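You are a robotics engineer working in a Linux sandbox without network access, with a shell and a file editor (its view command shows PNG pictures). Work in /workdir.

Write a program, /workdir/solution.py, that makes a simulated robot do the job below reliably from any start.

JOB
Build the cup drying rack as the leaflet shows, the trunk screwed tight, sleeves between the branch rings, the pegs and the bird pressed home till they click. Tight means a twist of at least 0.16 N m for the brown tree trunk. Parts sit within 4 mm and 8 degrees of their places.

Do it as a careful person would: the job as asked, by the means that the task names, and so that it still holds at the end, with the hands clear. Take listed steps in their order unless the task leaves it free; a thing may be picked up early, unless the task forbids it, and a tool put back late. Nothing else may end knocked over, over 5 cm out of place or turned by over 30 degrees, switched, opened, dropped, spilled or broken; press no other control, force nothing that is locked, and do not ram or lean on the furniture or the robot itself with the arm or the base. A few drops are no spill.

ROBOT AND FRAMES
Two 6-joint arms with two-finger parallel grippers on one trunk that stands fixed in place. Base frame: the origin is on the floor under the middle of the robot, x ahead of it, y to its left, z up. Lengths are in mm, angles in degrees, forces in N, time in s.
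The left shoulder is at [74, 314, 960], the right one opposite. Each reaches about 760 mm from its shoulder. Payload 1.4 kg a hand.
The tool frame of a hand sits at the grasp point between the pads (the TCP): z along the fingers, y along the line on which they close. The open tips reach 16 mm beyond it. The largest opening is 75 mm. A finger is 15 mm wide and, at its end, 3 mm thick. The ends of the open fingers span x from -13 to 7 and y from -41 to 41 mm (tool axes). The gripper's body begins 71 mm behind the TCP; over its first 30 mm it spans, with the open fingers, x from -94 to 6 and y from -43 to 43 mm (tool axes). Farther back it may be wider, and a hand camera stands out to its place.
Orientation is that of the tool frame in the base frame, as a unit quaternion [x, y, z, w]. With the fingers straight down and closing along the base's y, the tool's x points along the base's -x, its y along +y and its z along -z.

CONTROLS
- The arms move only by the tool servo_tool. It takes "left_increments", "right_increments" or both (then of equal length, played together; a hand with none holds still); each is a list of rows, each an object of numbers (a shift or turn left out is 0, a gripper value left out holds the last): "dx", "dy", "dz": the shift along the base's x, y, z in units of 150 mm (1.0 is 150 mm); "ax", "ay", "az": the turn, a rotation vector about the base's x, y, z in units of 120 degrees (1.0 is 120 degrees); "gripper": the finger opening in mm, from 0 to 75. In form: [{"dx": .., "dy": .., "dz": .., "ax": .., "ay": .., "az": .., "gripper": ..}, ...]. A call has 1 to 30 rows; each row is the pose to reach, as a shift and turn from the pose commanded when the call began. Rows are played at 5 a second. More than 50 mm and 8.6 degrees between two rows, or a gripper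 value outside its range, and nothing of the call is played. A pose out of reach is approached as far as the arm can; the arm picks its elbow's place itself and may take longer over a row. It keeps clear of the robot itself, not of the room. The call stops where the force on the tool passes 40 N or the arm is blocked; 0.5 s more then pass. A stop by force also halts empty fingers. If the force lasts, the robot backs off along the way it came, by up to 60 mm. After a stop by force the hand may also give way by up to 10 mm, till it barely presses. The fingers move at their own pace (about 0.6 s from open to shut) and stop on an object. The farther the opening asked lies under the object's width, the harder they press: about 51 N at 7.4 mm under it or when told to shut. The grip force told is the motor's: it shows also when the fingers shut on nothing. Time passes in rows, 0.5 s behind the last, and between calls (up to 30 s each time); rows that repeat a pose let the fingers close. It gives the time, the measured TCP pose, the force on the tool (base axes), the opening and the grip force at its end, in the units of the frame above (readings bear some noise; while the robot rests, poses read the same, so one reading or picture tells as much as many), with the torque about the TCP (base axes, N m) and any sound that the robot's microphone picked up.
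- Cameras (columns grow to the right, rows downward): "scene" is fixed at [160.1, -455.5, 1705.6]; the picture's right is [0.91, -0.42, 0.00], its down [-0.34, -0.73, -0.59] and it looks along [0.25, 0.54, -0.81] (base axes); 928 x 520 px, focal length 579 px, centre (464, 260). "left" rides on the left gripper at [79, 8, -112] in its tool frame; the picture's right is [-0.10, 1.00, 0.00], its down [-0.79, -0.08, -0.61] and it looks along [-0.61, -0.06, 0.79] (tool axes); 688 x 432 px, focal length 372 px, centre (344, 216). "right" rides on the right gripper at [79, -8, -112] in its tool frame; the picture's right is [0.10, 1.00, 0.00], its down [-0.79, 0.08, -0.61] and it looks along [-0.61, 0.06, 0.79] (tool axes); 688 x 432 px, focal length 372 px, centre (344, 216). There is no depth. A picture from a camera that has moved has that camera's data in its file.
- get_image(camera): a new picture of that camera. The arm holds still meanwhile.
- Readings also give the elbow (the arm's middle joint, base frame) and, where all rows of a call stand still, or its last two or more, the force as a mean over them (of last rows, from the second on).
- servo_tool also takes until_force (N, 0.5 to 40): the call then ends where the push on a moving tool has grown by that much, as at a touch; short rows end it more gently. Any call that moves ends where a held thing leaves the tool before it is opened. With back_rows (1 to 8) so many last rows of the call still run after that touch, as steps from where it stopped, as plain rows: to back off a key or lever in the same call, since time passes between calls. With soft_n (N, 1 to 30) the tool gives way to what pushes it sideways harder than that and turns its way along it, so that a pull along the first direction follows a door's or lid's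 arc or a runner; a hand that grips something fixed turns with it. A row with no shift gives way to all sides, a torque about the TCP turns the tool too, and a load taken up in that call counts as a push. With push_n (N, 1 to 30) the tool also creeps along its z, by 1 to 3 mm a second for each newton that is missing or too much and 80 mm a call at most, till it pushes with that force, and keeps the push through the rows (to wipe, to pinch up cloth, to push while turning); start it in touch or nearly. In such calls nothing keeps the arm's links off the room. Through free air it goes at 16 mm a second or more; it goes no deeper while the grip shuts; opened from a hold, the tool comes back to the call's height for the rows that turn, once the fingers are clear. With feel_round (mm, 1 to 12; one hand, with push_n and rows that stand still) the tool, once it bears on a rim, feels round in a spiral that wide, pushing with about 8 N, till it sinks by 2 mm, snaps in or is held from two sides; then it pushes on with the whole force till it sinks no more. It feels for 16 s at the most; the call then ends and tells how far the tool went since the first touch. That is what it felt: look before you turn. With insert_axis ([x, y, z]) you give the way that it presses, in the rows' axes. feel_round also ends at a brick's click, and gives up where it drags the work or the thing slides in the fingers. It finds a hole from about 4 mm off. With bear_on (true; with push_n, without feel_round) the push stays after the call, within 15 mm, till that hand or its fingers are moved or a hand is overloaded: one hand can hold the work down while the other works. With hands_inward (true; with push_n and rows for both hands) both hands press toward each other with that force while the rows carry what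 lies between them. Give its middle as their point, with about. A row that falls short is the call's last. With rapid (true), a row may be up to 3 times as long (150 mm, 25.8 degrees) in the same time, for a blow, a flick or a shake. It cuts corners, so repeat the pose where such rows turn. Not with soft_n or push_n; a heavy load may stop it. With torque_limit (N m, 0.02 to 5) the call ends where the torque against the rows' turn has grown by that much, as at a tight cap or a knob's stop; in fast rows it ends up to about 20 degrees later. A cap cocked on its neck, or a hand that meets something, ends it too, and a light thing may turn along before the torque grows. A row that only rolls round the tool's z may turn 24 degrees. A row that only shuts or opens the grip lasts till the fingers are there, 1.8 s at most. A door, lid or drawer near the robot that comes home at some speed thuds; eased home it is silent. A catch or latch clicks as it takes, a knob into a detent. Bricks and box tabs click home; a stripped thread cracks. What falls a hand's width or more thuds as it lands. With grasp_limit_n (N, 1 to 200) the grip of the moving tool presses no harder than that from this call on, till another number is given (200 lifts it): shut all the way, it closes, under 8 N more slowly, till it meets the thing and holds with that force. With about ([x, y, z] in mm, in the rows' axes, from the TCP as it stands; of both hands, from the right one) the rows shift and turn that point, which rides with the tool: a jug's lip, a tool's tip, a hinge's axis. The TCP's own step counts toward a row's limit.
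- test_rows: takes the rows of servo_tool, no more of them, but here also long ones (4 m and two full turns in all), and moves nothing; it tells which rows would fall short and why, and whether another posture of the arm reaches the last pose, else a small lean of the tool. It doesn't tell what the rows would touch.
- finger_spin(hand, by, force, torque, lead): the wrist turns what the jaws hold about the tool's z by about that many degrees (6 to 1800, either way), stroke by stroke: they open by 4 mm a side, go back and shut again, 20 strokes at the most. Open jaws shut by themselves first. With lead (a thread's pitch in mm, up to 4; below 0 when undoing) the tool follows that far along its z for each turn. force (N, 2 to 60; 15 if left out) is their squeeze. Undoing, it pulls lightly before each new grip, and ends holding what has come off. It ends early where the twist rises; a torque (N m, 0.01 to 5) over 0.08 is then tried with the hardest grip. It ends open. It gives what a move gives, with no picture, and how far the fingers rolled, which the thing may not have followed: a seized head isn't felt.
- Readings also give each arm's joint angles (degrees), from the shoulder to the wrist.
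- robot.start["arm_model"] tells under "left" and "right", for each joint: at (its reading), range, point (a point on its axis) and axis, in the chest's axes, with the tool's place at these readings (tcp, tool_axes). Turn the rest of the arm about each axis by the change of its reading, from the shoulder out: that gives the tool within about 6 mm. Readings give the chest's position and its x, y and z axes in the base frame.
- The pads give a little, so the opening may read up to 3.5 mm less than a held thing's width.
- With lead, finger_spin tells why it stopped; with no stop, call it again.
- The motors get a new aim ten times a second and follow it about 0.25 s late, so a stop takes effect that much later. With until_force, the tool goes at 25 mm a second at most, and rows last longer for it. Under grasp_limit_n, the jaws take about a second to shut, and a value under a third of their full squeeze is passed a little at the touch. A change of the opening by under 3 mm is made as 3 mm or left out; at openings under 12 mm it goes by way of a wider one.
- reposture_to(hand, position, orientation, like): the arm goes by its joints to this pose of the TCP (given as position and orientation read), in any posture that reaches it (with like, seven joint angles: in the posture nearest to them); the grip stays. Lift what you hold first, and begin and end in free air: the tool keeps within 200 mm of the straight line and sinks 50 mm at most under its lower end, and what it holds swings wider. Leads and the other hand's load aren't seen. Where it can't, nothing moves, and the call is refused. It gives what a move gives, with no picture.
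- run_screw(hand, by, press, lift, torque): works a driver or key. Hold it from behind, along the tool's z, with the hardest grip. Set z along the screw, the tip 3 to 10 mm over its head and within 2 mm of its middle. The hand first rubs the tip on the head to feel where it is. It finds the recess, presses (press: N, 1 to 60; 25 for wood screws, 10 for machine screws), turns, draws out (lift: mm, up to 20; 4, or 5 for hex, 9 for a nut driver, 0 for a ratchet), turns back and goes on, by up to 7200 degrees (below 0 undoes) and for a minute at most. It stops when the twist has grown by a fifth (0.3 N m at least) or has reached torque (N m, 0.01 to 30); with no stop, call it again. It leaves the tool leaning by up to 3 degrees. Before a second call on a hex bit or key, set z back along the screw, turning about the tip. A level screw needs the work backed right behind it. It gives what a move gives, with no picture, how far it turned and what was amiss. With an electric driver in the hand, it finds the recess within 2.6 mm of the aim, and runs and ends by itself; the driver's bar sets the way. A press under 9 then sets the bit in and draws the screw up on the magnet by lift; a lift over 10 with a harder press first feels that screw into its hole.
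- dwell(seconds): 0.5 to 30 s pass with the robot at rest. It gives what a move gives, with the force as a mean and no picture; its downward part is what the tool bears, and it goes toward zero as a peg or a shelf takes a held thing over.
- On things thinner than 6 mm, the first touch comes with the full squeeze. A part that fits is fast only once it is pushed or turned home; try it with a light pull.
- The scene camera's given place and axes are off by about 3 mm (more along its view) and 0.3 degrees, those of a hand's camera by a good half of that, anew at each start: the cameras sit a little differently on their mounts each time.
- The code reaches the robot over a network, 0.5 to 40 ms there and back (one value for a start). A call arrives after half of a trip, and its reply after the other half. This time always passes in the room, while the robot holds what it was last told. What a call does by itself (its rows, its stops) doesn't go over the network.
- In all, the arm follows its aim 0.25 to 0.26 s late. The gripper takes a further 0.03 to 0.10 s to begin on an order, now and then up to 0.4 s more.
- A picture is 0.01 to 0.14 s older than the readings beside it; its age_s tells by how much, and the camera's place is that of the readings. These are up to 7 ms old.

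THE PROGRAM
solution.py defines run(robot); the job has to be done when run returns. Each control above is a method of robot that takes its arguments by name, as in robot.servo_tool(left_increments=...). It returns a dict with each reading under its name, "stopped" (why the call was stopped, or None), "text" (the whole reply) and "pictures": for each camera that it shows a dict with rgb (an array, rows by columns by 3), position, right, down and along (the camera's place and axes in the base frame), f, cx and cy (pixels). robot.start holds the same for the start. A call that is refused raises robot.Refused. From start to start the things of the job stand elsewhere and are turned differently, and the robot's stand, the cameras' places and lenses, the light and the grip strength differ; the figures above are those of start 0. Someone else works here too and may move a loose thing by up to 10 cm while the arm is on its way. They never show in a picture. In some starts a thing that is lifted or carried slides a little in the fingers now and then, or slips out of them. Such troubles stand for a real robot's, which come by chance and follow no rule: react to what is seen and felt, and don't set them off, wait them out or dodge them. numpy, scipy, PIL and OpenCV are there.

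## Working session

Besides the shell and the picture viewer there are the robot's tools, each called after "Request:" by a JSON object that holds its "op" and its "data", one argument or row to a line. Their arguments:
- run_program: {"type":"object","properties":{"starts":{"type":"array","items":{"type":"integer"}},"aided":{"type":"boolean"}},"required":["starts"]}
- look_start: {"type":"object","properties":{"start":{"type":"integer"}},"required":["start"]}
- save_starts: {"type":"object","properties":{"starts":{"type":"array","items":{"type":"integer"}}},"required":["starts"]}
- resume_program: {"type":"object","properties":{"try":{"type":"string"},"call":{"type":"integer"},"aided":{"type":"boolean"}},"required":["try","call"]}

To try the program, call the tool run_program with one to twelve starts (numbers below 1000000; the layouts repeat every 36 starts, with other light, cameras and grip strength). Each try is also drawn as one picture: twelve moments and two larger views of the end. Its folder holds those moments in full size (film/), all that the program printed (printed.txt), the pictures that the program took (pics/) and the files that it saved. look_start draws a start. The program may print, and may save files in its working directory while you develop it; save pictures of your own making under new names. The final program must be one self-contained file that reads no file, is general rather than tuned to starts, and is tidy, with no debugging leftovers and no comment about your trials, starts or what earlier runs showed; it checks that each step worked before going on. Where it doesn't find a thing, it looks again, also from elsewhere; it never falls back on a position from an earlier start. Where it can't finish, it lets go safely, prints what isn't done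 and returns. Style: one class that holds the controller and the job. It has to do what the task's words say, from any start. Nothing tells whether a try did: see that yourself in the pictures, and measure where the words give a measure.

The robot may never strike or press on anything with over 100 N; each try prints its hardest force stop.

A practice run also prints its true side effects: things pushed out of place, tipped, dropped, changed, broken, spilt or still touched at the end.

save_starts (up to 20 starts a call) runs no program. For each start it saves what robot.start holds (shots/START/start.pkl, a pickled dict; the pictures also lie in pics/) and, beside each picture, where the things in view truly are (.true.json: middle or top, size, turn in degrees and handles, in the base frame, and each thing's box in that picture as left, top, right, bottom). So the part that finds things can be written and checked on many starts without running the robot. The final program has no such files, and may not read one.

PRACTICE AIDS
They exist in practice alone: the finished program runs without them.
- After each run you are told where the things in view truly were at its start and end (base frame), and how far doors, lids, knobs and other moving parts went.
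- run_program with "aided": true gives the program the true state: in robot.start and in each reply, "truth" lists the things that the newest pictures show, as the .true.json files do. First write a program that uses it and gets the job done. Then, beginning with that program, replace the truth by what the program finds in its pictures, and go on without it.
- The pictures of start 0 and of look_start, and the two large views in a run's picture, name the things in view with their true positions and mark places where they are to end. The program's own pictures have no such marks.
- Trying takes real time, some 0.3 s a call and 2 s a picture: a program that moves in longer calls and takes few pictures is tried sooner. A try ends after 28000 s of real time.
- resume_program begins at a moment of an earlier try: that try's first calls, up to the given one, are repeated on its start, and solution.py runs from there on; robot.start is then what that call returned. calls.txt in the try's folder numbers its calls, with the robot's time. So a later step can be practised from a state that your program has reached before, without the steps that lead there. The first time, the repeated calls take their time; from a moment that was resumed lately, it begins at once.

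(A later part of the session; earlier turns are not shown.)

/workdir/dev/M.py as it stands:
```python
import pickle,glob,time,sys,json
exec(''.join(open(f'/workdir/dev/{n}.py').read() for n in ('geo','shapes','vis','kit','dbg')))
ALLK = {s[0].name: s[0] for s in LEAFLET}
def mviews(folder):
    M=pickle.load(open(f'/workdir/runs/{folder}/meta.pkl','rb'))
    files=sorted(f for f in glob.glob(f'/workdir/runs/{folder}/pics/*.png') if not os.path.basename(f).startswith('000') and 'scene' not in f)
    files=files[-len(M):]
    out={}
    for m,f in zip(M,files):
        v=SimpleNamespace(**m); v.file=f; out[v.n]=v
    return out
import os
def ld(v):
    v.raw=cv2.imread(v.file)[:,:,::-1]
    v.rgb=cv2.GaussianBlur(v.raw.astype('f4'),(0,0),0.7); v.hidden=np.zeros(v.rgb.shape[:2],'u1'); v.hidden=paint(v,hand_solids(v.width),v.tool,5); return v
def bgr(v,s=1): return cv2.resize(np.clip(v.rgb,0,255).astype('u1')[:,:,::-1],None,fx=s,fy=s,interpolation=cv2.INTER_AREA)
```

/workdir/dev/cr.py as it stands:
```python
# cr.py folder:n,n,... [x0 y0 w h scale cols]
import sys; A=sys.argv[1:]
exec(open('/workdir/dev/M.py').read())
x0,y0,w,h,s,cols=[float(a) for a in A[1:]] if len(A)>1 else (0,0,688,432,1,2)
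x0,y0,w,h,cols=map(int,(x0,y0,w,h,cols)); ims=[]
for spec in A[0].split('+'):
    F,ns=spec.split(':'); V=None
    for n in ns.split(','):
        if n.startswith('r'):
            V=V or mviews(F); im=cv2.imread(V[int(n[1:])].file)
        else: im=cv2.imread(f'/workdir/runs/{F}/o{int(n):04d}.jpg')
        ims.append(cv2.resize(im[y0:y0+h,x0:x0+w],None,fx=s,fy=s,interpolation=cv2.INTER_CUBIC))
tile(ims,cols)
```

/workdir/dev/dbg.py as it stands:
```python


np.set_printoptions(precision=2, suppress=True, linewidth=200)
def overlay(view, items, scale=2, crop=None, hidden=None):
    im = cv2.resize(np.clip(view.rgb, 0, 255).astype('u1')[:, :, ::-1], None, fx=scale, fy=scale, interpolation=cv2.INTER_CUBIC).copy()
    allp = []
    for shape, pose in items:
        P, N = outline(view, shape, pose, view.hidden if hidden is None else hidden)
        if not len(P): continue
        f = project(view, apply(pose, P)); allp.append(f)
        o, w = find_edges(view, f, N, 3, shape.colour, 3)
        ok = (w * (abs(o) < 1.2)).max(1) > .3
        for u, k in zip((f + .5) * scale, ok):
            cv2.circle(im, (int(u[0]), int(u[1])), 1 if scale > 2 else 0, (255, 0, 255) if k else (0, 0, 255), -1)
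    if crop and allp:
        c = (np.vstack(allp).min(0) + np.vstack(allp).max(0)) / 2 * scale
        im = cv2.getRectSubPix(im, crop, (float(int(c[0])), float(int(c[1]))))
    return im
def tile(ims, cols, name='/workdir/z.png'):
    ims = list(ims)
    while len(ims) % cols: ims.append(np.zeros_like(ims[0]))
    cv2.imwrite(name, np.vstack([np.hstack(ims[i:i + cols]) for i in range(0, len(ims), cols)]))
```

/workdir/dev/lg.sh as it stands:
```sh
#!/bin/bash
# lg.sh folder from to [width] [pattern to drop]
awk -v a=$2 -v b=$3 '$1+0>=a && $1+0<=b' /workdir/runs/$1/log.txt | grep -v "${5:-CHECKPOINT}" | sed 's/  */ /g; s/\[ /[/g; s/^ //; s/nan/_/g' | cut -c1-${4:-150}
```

```bash
cd /workdir; python3 dev/cr.py 039_start62:348+039_start64:506,510,516 0 0 688 432 1 2; dev/lg.sh 039_start64 520 1100 140 | grep "TROU\|IN \|CHECK \|NEWS\|route\|GAVE\|SLID" | cut -c1-110 | head -40
```

```text
520 TROUBLE the base was not found
534 TROUBLE the base was not found
534 GAVE UP 13
548 lifted held 0.13/33 w0.52 w0.55 w0.50 w0.39 w0.40 w0.46 w0.26 SLID by [1.6 -0. 1.7 1.3 13.4 -2. ] sw -0.3
647 IN green ring attempt 7 bias [1.3 -0.4 -10.3]
653 CHECK green ring 0.00/1 [-0. -0.1 0. ] lean 0.0 yaw 0.1 click False base 0.00/0 tru 1.00/143 by [-0.2 1.6 
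655 CHECK green ring 0.12/24 [-0.1 -0.2 -2.2] lean 1.9 yaw -0.9 click False base 1.00/103 tru 0.54/41 by [0.4 
657 CHECK green ring 0.02/5 [0. -0.1 0.1] lean 0.4 yaw 0.7 click False base 0.97/114 tru 0.40/26 by [-2.8 -2. 
738 IN sleeve attempt 4 bias [2.2 -0. -16.5]
744 CHECK sleeve 0.19/21 [0.1 -0.4 -2.9] lean 0.5 yaw 0.0 click False base 0.96/24 tru 0.94/108 gre 0.03/10 by
746 CHECK sleeve 0.19/12 [-0.1 -0.5 -2.7] lean 0.5 yaw 0.0 click False base 1.00/105 tru 0.57/43 gre 0.11/17 b
748 CHECK sleeve 0.25/15 [0.2 -0.2 1. ] lean 0.1 yaw 0.0 click False base 0.90/129 tru 0.57/41 gre 0.00/0 by [
887 IN orange ring attempt 9 bias [-4.4 -0.2 -18.3]
893 CHECK orange ring 0.17/64 [-0.3 -0. -6.6] lean 1.2 yaw 3.3 click False base 0.00/0 tru 1.00/63 gre 0.00/0 
895 CHECK orange ring 0.58/117 [-0.7 -0.3 -10. ] lean 0.6 yaw -0.6 click False base 1.00/91 tru 0.52/33 gre 0.
930 IN sleeve attempt 1 bias [0.5 0.1 -7.5]
936 CHECK sleeve 0.76/84 [-0.1 -0.9 -0.2] lean 2.6 yaw 0.4 click False base 0.00/0 tru 0.66/23 gre 0.02/2 sle 
1036 TROUBLE the pink ring slipped out
1039 NEWS heard: thud, thud
1052 TROUBLE no pink ring was found
1068 TROUBLE no pink ring was found
1068 GAVE UP 18
1076 lifted held 0.57/26 w0.88 SLID by [0.9 -0.7 3.3 -1.6 2.2 2.8] sw 0.2
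1083 at [19. 47.1 173.3] lean 4.0 held 0.46/19 w0.78 SLID by [7.2 9. -3.3 1.7 -4. -3. ] sw -0.3 base 0.00/0 tr
1089 TROUBLE the base was lost from sight
```

View /workdir/z.png

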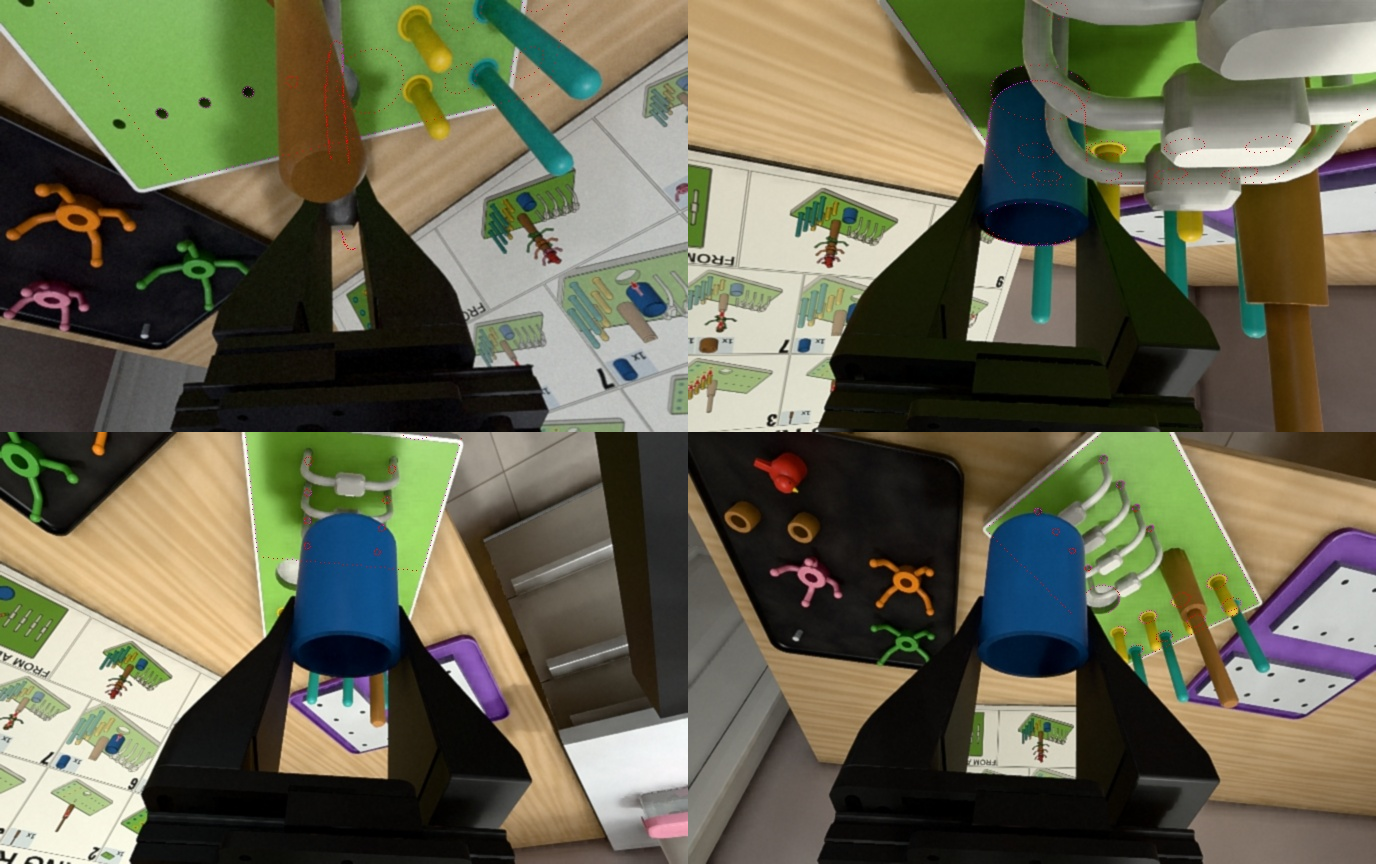

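```bash
cd /workdir; for s in 40 52 43 38 45 48 49 62 64; do grep -h -A3 "take .* ring" runs/039_start$s/log.txt | grep -v "^--" | sed 's/  */ /g; s/\[ /[/g' | awk -v s=$s '/take/{printf "%s %s t%s ", s,$3,$9} /seen/{printf "%s ", $3} /grip/{printf "g%s %s %s %s ", $3,$5,$6,$7} /lifted/{print $0}' | sed 's/lifted held//; s/ sw.*//' | cut -c1-150; done
```

```text
40 green t20 0.95/362 g26.9 [-0.8 0.5 -2.  565  0.03/7 w0.57 w0.58 w0.58 w0.23 w0.20 w0.28 w0.16 SLID by [1.4 -0.1 2.9 10.8 -0.3 -0.6]
40 orange t20 0.97/306 g26.9 [-1.1 0.2 -0.3  620  0.96/220 by [0.3 1.8 0.4 1.5 1.1 -0.5]
40 pink t15 0.94/269 g26.5 [-0.7 0.5 -0.5  674  0.85/143 by [1.7 -1.8 0.9 1.3 -0.7 -2.5]
52 green t15 0.80/303 g26.9 [-1.2 0.5 -1.7  513  0.30/78 w0.57 w0.56 w0.56 w0.23 w0.19 w0.17 w0.06 SLID by [-0.1 -2.8 0.8 -0.7 0.1 -2.3]
52 orange t15 0.98/301 g26.9 [0.2 0.3 -0.3  568  0.98/213 by [-0.1 0.6 0.8 0.2 -0.3 0.1]
52 pink t15 0.96/273 g26.6 [0. -0.5 -1.  621  0.91/153 by [1.3 -0.4 0.9 -0.2 -1.1 3.8]
43 green t30 0.95/353 g26.8 [-2.2 1.9 -1.6  576  0.05/13 w0.55 w0.56 w0.56 w0.29 w0.45 w0.14 w0.18 SLID by [0. -5.6 2.2 2.6 -0.8 -0.8]
43 orange t30 0.97/319 g26.9 [0.3 1.1 -1.3  677  0.96/208 by [1.5 0.5 0.3 1.5 -2.2 0.4]
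43 pink t25 0.94/276 g26.9 [1.8 -1.6 -0.1  763  0.71/94 w0.99 SLID by [0.2 0.8 1.1 7. 1.3 -0.8]
38 green t20 0.96/290 g26.9 [2. -1.3 0.8  849  0.70/181 w0.71 w0.71 w0.70 w0.50 w0.70 w0.13 w0.18 by [0.7 0.2 0.8 0.4 1.2 0.2]
38 orange t20 0.98/305 g26.9 [0.9 0.6 -0.6  914  0.97/208 by [-0.5 0.8 -0.1 0.2 0.1 0.4]
38 pink t15 0.94/266 g26.9 [-0.8 -1.3 -1.6  964  0.94/163 by [-0.3 0.5 0.5 -0.5 0.2 0.2]
45 green t35 0.87/335 g26.6 [0.1 2.6 -1.8 1083  0.48/128 w0.46 w0.47 w0.49 w0.30 w0.25 w0.19 w0.16 by [-0.6 0.9 0.1 0.8 -0.4 0.5]
45 orange t35 0.96/338 g26.6 [0.6 -0.1 0.6 1153  0.95/220 by [-1.7 -1. -0.6 -0.2 -0.1 0.1]
45 pink t35 0.96/281 g26.5 [-6.8 1.4 -6.4 1225  0.35/86 w0.57 w0.61 w0.88 SLID by [-1.6 2.2 4.6 7.8 -0.8 9.7]
48 green t30 0.93/344 g26.8 [1.3 -2.8 1.8  947  0.80/196 by [2.8 0.5 0.7 -1.5 -3.1 1.1]
48 orange t30 0.97/308 g26.8 [2.8 -2.2 1.1 1025  0.92/166 by [1. 0.3 0.8 -1.5 2.2 0.8]
48 pink t30 0.95/278 g26.8 [1.6 -1.1 -0.4 1128  0.97/145 by [-0. 0.5 0.2 -1. -0.2 1.6]
49 green t25 0.89/348 g26.8 [-1. -0.1 -0.9  760  0.27/70 w0.65 w0.51 w0.63 w0.24 w0.28 w0.15 w0.11 SLID by [0.8 -0.8 1.5 1. 2.7 -0.3]
49 orange t25 0.97/313 g26.8 [0.6 0.2 -0.5  849  0.94/211 by [-1. 1. 0.2 -0. 0.1 0.2]
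49 pink t25 0.94/294 g26.8 [-0.8 -0.2 -1.5  904  0.92/150 by [-1. 1.2 -0.6 0.3 0.2 -0.2]
62 green t20 0.98/351 g26.8 [-1. 1.9 -2.4 1082  0.12/32 w0.83 SLID by [5.1 0.6 0.6 0.6 0.2 1.1]
62 orange t20 0.97/298 g26.8 [0.7 0.2 0.1 1140  0.97/205 by [1.1 0.4 0.3 0. -0.5 -0.9]
62 pink t20 0.95/275 g26.8 [1.8 -0.9 -0.9 1192  0.93/144 by [0.2 0.7 -0.5 0.2 0.3 0. ]
64 green t35 0.92/354 g27.2 [0.6 2.4 -1.7  548  0.13/33 w0.52 w0.55 w0.50 w0.39 w0.40 w0.46 w0.26 SLID by [1.6 -0. 1.7 1.3 13.4 -2. ]
64 orange t35 0.98/317 g26.6 [-4. 1. -1.2  756  0.95/223 by [0.7 0.5 0.6 -0. 0.1 0.3]
64 pink t35 0.93/269 g26.6 [-1.4 -0.9 -1.1  944  0.13/22 w0.26 w0.27 w0.18 w0.14 w0.27 w0.17 w0.26 by [-0.4 -1. 0.5 -0. -0.1 0. ]
```

```bash
cd /workdir/dev; wc -l *.py; cat mk.sh; sed -n 1,330p core.py
```

```text
     7 L.py
    16 M.py
     5 S.py
    17 a1.py
    76 a2.py
    36 a3.py
    16 b1.py
   939 core.py
   174 core0.py
    13 cr.py
    22 dbg.py
    17 e1.py
    23 e10.py
    14 e11.py
    12 e12.py
    15 e13.py
    29 e14.py
    36 e15.py
    29 e16.py
    29 e17.py
    15 e18.py
    47 e2.py
    11 e20.py
    18 e21.py
    20 e22.py
    15 e3.py
    34 e4.py
    20 e5.py
    21 e6.py
    20 e7.py
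    26 e8.py
    20 e9.py
     8 ed.py
    11 f1.py
   166 geo.py
    70 harness.py
    73 kit.py
    13 lay.py
    72 lib0.py
     7 load.py
     9 ml.py
     9 mont.py
    45 p1.py
    41 shapefit.py
   142 shapes.py
    14 st.py
    18 t1.py
    12 t2.py
     4 t3.py
    14 t4.py
    30 t5.py
     4 t6.py
    17 t7.py
    19 t8.py
    25 t9.py
   250 vis.py
    88 x1.py
  2953 total
#!/bin/bash
# mk.sh [folder call [stop]]
cd /workdir; cat dev/geo.py dev/shapes.py dev/vis.py dev/kit.py dev/core.py dev/dbg.py dev/harness.py > solution.py
if [ -n "$2" ]; then echo "
def run(robot):
    B = restore(robot, '$1', $2); B.stop = ${3:-99}; guarded(B, B.build)" >> solution.py
else echo "
def run(robot):
    B = RackBuilder(Counted(robot)); B.stop = ${1:-99}; guarded(B, B.build)" >> solution.py; fi
python3 -c "exec(open('/workdir/solution.py').read())"


class RackBuilder:
    """Controller and job. Poses are 4 x 4 matrices; a step that fails raises RuntimeError and is tried anew."""

    def __init__(self, robot):
        self.robot = robot
        self.arms = {hand: SimpleNamespace(offset=np.zeros(6), lag=FRICTION_LAG.copy(), fine=FRICTION_LAG.copy(),
                                           synced=np.ones(6, bool)) for hand in HANDS}
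        self.read(robot.start)
        for hand, arm in self.arms.items():
            picture = robot.start["pictures"][hand]
            camera = shift(*picture["position"])
            axes = np.column_stack([picture[axis] for axis in ("right", "down", "along")])
            camera[:3, :3] = Rotation.from_matrix(axes).as_matrix()
            arm.mount = inv(forward(hand, arm.read)) @ camera
            arm.aim = arm.read.copy()
        self.base, self.base_doubt = None, None
        self.trays, self.far = {}, 900.0
        self.loose, self.seated, self.held = [], [], None
        self.active, self.clicked, self.placed, self.doubts = None, False, False, []

    # ------------------------------------------------------------ moving

    def read(self, reply):
        self.reply = reply
        for hand, arm in self.arms.items():
            arm.read, arm.width = measured(hand, reply), reply[hand + "_width"]
        news = " ".join([line for line in reply["text"].split("\n") if not line.startswith(("clock", "left_", "right_", "chest", "left joints", "right joints", "stops so far"))]) #dbg
        if news and reply is not self.robot.start: self.note("NEWS", news) #dbg

    def joints(self, hand):
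        return self.arms[hand].read + self.arms[hand].offset

    def tool(self, hand):
        return forward(hand, self.joints(hand))

    def holds(self, hand):
        return self.held is not None and self.held.hand == hand

    def send(self, hand, aims, grip=None, pressing=False):
        """Plays aims for the joints as rows; a stop is a fault unless the hand is meant to press."""
        arm = self.arms[hand]
        start, poses = forward(hand, arm.aim), forward(hand, np.clip(aims, JOINT_LOW + 0.3, JOINT_HIGH - 0.3))
        steps = np.hstack([(poses[:, :3, 3] - start[:3, 3]) / 150, to_vector(poses @ inv(start))[:, 3:] / 120])
        fingers = {} if grip is None else {"gripper": float(grip)}
        rows = [dict(zip(("dx", "dy", "dz", "ax", "ay", "az"), map(float, step)), **fingers) for step in steps]
        self.read(self.robot.servo_tool(**{hand + "_increments": rows}))
        arm.aim = inverse(hand, poses[-1])
        self.clicked |= any(sound in self.reply["text"] for sound in ("snap", "click"))
        if self.reply["stopped"] or "out of reach" in self.reply["text"]:
            self.note("STOP lead", (arm.aim - arm.read).round(1), self.reply[hand + "_ft_force"]) #dbg
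            arm.aim = arm.read + np.clip(arm.aim - arm.read, -arm.lag, arm.lag) * (not self.reply["stopped"])
            arm.synced[:] = False
            if not pressing:
                raise RuntimeError(f"the {hand} arm stopped short ({self.reply['stopped'] or 'out of reach'})")

    def follow(self, hand, path, pace=25.0, grip=None, wait=0, free=True):
        """Leads the joints along a path; each aim runs ahead of its joint by the lag that friction causes.

        pace is the longest step in mm, and wait the number of rows given to the fingers first. From a move through
        free air the lags are learnt.
        """
        arm = self.arms[hand]
        path = np.vstack([arm.read, np.atleast_2d(path) - arm.offset])
        if joint_room(path[1:]).min() < -5:
            raise RuntimeError(f"a pose is out of the {hand} arm's reach")
        aims, way, anchor = [arm.aim] * (1 + wait), np.zeros(6), arm.read
        slack = np.clip(arm.aim - arm.read, -arm.lag, arm.lag) * 0.6
        for first, last in zip(path, path[1:]):
            moving = np.abs(last - anchor) > 0.06
            way, anchor = np.where(moving, np.sign(last - anchor), way), np.where(moving, last, anchor)
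            slack = np.where(way != 0, way * arm.lag, slack)
            for aim in stepped(hand, first, last, pace, min(6.5, pace / 3)) + slack:
                aims += list(stepped(hand, aims[-1], np.clip(aim, JOINT_LOW + 0.3, JOINT_HIGH - 0.3), 42, 7.5))
        aims, before = aims[1:] + aims[-1:] * 2, arm.read
        for k in range(0, len(aims), 30):
            self.send(hand, aims[k:k + 30], grip)
        if free:
            moved = (np.abs(arm.read - before) > 0.4) & (way != 0)
            error = arm.read + way * arm.lag - arm.aim
            arm.lag -= 0.12 * np.clip(error * way, -1, 1) * (moved & arm.synced)
            arm.aim = arm.aim + error * moved * np.where(arm.synced, 0.25, 1.0)
            arm.synced |= moved

    def glide(self, hand, pose, pace=10.0, **options):
        """Moves the tool in a straight line."""
        now = self.tool(hand)
        count = 1 + int(norm(pose[:3, 3] - now[:3, 3]) / 20)
        self.follow(hand, inverse(hand, between(now, pose, np.arange(1, count + 1) / count)), pace, **options)

    def rise(self, hand, height, **options):
        """Moves the tool straight up, as far as the arm reaches."""
        heights = np.linspace(0, height, 8)
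        room = joint_room(inverse(hand, shift(z=heights) @ self.tool(hand)))
        self.glide(hand, shift(z=heights[max(0, np.argmax(np.append(room, 0) < 2) - 1)]) @ self.tool(hand), **options)

    def fingers(self, hand, width):
        self.send(hand, [self.arms[hand].aim] * 4, width)

    def press(self, hand, force, point, drag=0.0):
        """Pushes down with a point of the tool, and may drag it towards the camera's side."""
        arm, push = self.arms[hand], apply(turn(2, yaw_of(self.tool(hand))), (drag, 0, -force))
        aim = arm.read + yield_under(hand, self.joints(hand), point, push) + 1.5 * SHOULDER_ONLY
        self.send(hand, [*stepped(hand, arm.aim, aim, 14, 2.5, least=3), aim, aim][:30], pressing=True)

    def ease(self, hand):
        """Takes the load off the arm."""
        arm = self.arms[hand]
        for _ in range(2):
            if np.any(np.abs(arm.aim - arm.read) > 0.6 * arm.lag):
                self.send(hand, stepped(hand, arm.aim, arm.read, 20, 3, least=3))

    # ------------------------------------------------------------ keeping clear

    def obstacles(self, but=None, rack=True):
        points = [apply(part.pose, part.kind.shape.points) for part in self.loose if part is not but]
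        points += [apply(self.base @ part.seat, part.kind.shape.points) for part in self.seated if rack and part is not but]
        points += [apply(tray, tray_rim(hand)) for hand, tray in self.trays.items()]
        return np.vstack([np.empty((0, 3)), *points])

    def clearance(self, hand, poses, width, points):
        """Distance of the hand, at each of many poses, from points, the table, the robot's stand and the leaflet."""
        corners = apply(poses, np.vstack([box((-94, 8), (-43, 43), (-66, -101)), CAMERA_AT[hand]]))
        x, y, z = np.moveaxis(corners, -1, 0)
        stand = np.minimum(np.hypot(np.maximum(x - STAND_FRONT, 0), np.maximum(z - STAND_TOP, 0)),
                           np.hypot(x - ARM_FOOT[hand][0], y - ARM_FOOT[hand][1]) - 70)
        gaps = np.minimum(np.minimum(stand, self.far + 0.4 * (z - TABLE) - x), z - BASE_TOP)
        gaps = np.minimum(gaps[:, :-1].min(1), gaps[:, -1] - 22)
        for k, pose in enumerate(poses):
            seen = apply(inv(pose), points)
            seen = seen[(np.abs(seen - (0, 0, -130)) < (145, 100, 185)).all(1)]
            gaps[k] = min(gaps[k], hand_distance(hand, width, seen).min(initial=40))
        return gaps

    def margin(self, hand, poses, width, points, lifts=(0.0,), up=0.0):
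        """How safe each of many poses is, in mm of clearance; nearness to a joint's limit counts likewise."""
        flat = poses.reshape(-1, 4, 4)
        margins = np.minimum(*(joint_room(inverse(hand, shift(z=z) @ flat)) for z in (0.0, up))) / 2.5
        for z in lifts:
            live = margins > 0
            if live.any():
                margins[live] = np.minimum(margins[live], self.clearance(hand, shift(z=z) @ flat[live], width, points))
        return margins.reshape(poses.shape[:-2])

    def travel(self, hand, pose, grip=None):
        """Goes to a pose by the way that keeps best clear of everything; the other arm makes room first."""
        if self.active != hand:
            self.park(HANDS[1 - HANDS.index(hand)])
            self.active = hand
        self.follow(hand, self.route(hand, pose, grip), 30.0, grip)

    def park(self, hand):
        side = 1 if hand == "left" else -1
        pose = shift(300, side * 440, 1000) @ hand_down(side * 25, 5)
        if norm(self.tool(hand)[:3, 3] - pose[:3, 3]) > 20:
            self.follow(hand, self.route(hand, pose), 30.0)

    def route(self, hand, pose, grip=None):
        ends = np.array([self.joints(hand), inverse(hand, pose)])
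        ways = [ends]
        for height, pull in ((30, 0), (60, 0), (60, 60), (110, 0), (110, 70), (170, 0), (170, 90), (230, 70), (230, 150)):
            vias = np.array([raised(hand, joints, height, pull) for joints in ends])
            ways += [np.vstack([ends[0], via, ends[1]]) for via in (vias, vias[0], vias[1]) if joint_room(via).min() > 5]
        points, width = self.obstacles()[::3], max(self.arms[hand].width, grip or 0)
        load = np.array([[0.0, 0.0, 16.0]])
        if self.holds(hand):
            load = np.vstack([load, apply(self.held.grasp, self.held.kind.shape.points[::6])])
        tree, best = cKDTree(np.vstack([points, [0, 0, 0]])), (np.inf, None)
        for way in ways:
            joints = np.vstack([stepped(hand, first, last, 16, 5) for first, last in zip(way, way[1:])])
            if len(joints) >= best[0]:
                continue
            poses = forward(hand, joints)
            carried = apply(poses, load)
            gaps = np.minimum(tree.query(carried, distance_upper_bound=40)[0], carried[..., 2] - BASE_TOP).min(1)
            gaps = np.minimum(gaps, self.clearance(hand, poses, width, points))
            cost = len(joints) + (np.maximum(32 - gaps, 0) ** 3).sum() / 150
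            if cost < best[0]:
                best = cost, way[1:]
                worst = gaps.min(), gaps[2:-3].min(initial=99) #dbg
        if worst[1] < 15: self.note("route", len(best[1]), "gap %.0f %.0f" % worst) #dbg
        return best[1]

    # ------------------------------------------------------------ seeing

    def look(self, hand):
        arm, tool = self.arms[hand], self.tool(hand)
        view = make_view(self.robot.get_image(camera=hand)["pictures"][hand], tool @ arm.mount)
        view.hand, view.read, view.tool = hand, arm.read, tool
        view.hidden = paint(view, hand_solids(arm.width), tool, 5)
        self.keep(view) #dbg
        return view

    def look_at(self, hand, target, height, aside=0.0):
        """Takes a picture of a place from about that height, from a direction that lies aside of the arm's own."""
        yaw, tilt, z, back = np.meshgrid(bearing(target - ARM_FOOT[hand]) + aside * np.linspace(1, 0, 4),
                                         np.arange(-15, 36, 5.0), height + np.array([0, 30, 60]), (0, 40, -40, -90))
        behind = apply(hand_down(0, tilt), self.arms[hand].mount[:3, 3])
        reach = (z + behind[..., 2] - target[2]) * np.tan(np.radians(tilt + 27)) + behind[..., 0] + back
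        poses = shift(target[0], target[1], z) @ turn(2, yaw) @ shift(-reach) @ hand_down(0, tilt)
        wish = np.abs(tilt) / 10 + np.abs(yaw - yaw.flat[0]) / 12 + (z - height) / 25 + np.abs(back) / 15
        margins = self.margin(hand, poses, 75, self.obstacles()[::3])
        gaps = self.clearance(hand, poses.reshape(-1, 4, 4), 75, self.obstacles()[::9]).reshape(yaw.shape)
        best = np.argmax(5 * np.minimum(margins, 3) + 0.5 * np.minimum(gaps, 25) - wish)
        self.travel(hand, poses.reshape(-1, 4, 4)[best], grip=None if self.holds(hand) else 75)
        return self.look(hand)

    def cover(self, view, parts, grow=4):
        """What the hand and some seated parts hide."""
        hidden = view.hidden.copy()
        for part in parts:
            hidden |= paint(view, part.kind.standing.solids, self.base @ part.seat, grow)
        return hidden

    def in_front(self, view, pose):
        """The seated parts that are nearer to the camera than a pose."""
        reach = norm((pose - view.pose)[:2, 3]) - 12
        return [part for part in self.seated if norm((self.base @ part.seat - view.pose)[:2, 3]) < reach]

    def floor_under(self, place):
        """The height of what a part stands on."""
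        if np.all(np.abs(apply(inv(self.base), place)[:2]) < BASE_HALF):
            return BASE_TOP
        in_tray = any(np.all(np.abs(apply(inv(tray), place)[:2]) < TRAYS[hand][1]) for hand, tray in self.trays.items())
        return TRAY_FLOOR if in_tray else TABLE

    def search_base(self, view):
        """The base anywhere in a picture: its rough place, and its fit if that is sound."""
        xs, ys = np.arange(120, 760, 6.0), np.arange(-330, 380, 6.0)
        chart = top_down(view, 1.5 * likeness(view.rgb, "lawn") - 0.5, BASE_TOP, xs, ys)
        covered, rough = best_rectangle(chart, xs, ys, BASE_HALF - 3, np.arange(0, 180, 6))
        if covered < 0.1:
            return None, None
        rough, fits = shift(z=BASE_TOP) @ rough, []
        for flip in (0, 180):
            for along in (0, -14, 14):
                pose = rough @ shift(along) @ turn(2, flip)
                hidden = view.hidden.copy()
                for part in self.seated:
                    hidden |= paint(view, part.kind.standing.solids, pose @ part.seat, 8)
                found = fit(view, BASE_EDGE, pose, spread((10, 10, 16), 4), hidden, draws=4000)
                found = fit(view, BASE, found.pose, summed(2 * found.doubt, spread(3, 1.2)), hidden, draws=3000)
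                fits.append(fit(view, BASE, found.pose, spread(2, 1), hidden))
        best = max(fits, key=lambda found: found.share)
        self.note("search base %.2f %d" % (best.share, best.count), to_vector(best.pose)); self.show(view, [(BASE, best.pose)]) #dbg
        return rough, best if best.share > 0.8 and best.count > 120 or best.share > 0.93 and best.count > 55 else None

    def find_base(self, hand):
        """Looks for the base, from one side after another, and notes where it stands."""
        middle = np.array([430.0, 20.0, BASE_TOP])
        target = middle if self.base is None else self.base[:3, 3]
        for aside in (0, 0, 35, -35, 20, -20):
            view = self.look_at(hand, target, 985 if self.base is None or self.seated else 940, aside)
            rough, found = self.search_base(view)
            if found:
                self.set_base(found.pose)
                return view, found
            target = middle if rough is None else rough[:3, 3]
        raise RuntimeError("the base was not found")

    def set_base(self, pose):
        self.base, self.base_doubt = shift(*pose[:2, 3], BASE_TOP) @ turn(2, yaw_of(pose)), None

    def see_rack(self, view, load=0, play=1.0, stack=False):
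        """Refines the base's pose from its marks and, if asked, from what stands on the stud; play is how far it may have slid."""
        camera = inv(self.base) @ view.pose
        doubt = spread(2.5, 0.7, camera) if self.base_doubt is None else summed(self.base_doubt, spread(0.3, 0.08, camera))
        doubt = summed(doubt, spread((play, play, 0), (0, 0, 0.5 * play)))
        found = fit(view, BASE, self.base, doubt, self.cover(view, self.seated) | load)
        sure = found.share > 0.7 and found.count > 30
        text = "base %.2f/%d" % (found.share, found.count); before = self.base; items = [(BASE, found.pose)] #dbg
        if sure:
            self.base, doubt = found.pose, found.doubt
        pile = [part for part in self.seated if norm(part.seat[:2, 3] - STUD) < 5] if stack else []
        for part in pile:
            others = [other for other in pile if other.seat[2, 3] > part.seat[2, 3] + 5]
            found = fit(view, posed(part.kind.shape, part.seat), self.base, summed(doubt, spread(0.15, 0.1, part.seat)),
                        self.cover(view, others, 2) | load)
            text += " %s %.2f/%d" % (part.kind.name[:3], found.share, found.count); items.append((part.kind.shape, found.pose @ part.seat)) #dbg
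            if found.share > 0.6 and found.count > 25:
                self.base, doubt, sure = found.pose, found.doubt, True
        self.base_doubt = doubt
        self.text = text + " by %s" % to_vector(inv(before) @ self.base).round(1); self.items = items #dbg
        return sure

    def calibrate(self):
        """Finds each arm's joint offsets from several pictures of the base."""
        sights = []
        for hand in ("left", "right"):
            view, found = self.find_base(hand)
            for aside, tilt, back, height in ((50, 0, 70, 150), (-40, 0, 90, 130), (0, 20, 60, 160), (0, -10, 60, 100), (None,) * 4):
                if found.share > 0.8 and found.count > 60:
                    sights.append((hand, view.read, inv(view.pose) @ found.pose))
                    shifts = self.solve_offsets(sights)
                if aside is None:
                    break
                out = self.base[:3, 3] - ARM_FOOT[hand]
                pose = (shift(*self.base[:3, 3]) @ turn(2, aside + bearing(out))
                        @ shift(-back, 0, height) @ hand_down(0, tilt))
                poses = shift(*np.outer(-out[:2] / norm(out[:2]), np.arange(0, 160, 10))) @ pose
                room = joint_room(inverse(hand, poses))
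                self.travel(hand, poses[np.argmax(np.minimum(room, 4))])
                view = self.look(hand)
                found = fit(view, BASE, self.base, spread(6, 1.6, inv(self.base) @ view.pose), draws=3000)
                self.note("calib %.2f %d" % (found.share, found.count)) if found.share < .9 else 0 #dbg
        for hand, own in zip(HANDS, shifts):
            self.arms[hand].mount = shift(*own) @ self.arms[hand].mount

    def solve_offsets(self, sights):
        """Joint offsets and the base's pose that explain all sights of it; gives the shifts of the cameras."""
        def misfit(values):
            base, own = shift(*values[:3]) @ turn(2, values[3]), dict(zip(HANDS, values[4:].reshape(2, 9)))
            errors = [own[hand] / (0.7, 0.8, 1.0, 2.0, 1.5, 2.0, 1.2, 1.2, 1.2) for hand in HANDS] + [[values[2] - BASE_TOP]]
            for hand, joints, seen in sights:
                camera = forward(hand, joints + own[hand][:6]) @ shift(*own[hand][6:]) @ self.arms[hand].mount
                errors.append(to_vector(seen @ inv(base) @ camera) / (1, 1, 1, 0.2, 0.2, 0.2))
            return np.concatenate(errors)

        start = np.concatenate([self.base[:3, 3], [yaw_of(self.base)], np.zeros(18)])
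        result = least_squares(misfit, start, loss="soft_l1", f_scale=1.5)
        self.set_base(shift(*result.x[:3]) @ turn(2, result.x[3]))
        for hand, own in zip(HANDS, result.x[4:].reshape(2, 9)):
            self.arms[hand].offset = own[:6]
        if len(sights) > 8: self.note("offsets", result.x[4:].round(1), "rms", result.fun[19:].reshape(-1, 6).std(0).round(1)) #dbg
        return result.x[4:].reshape(2, 9)[:, 6:]

    def survey(self, hand):
        """Finds a hand's tray and the parts in it."""
        side, (colour, half) = 1 if hand == "left" else -1, TRAYS[hand]
```

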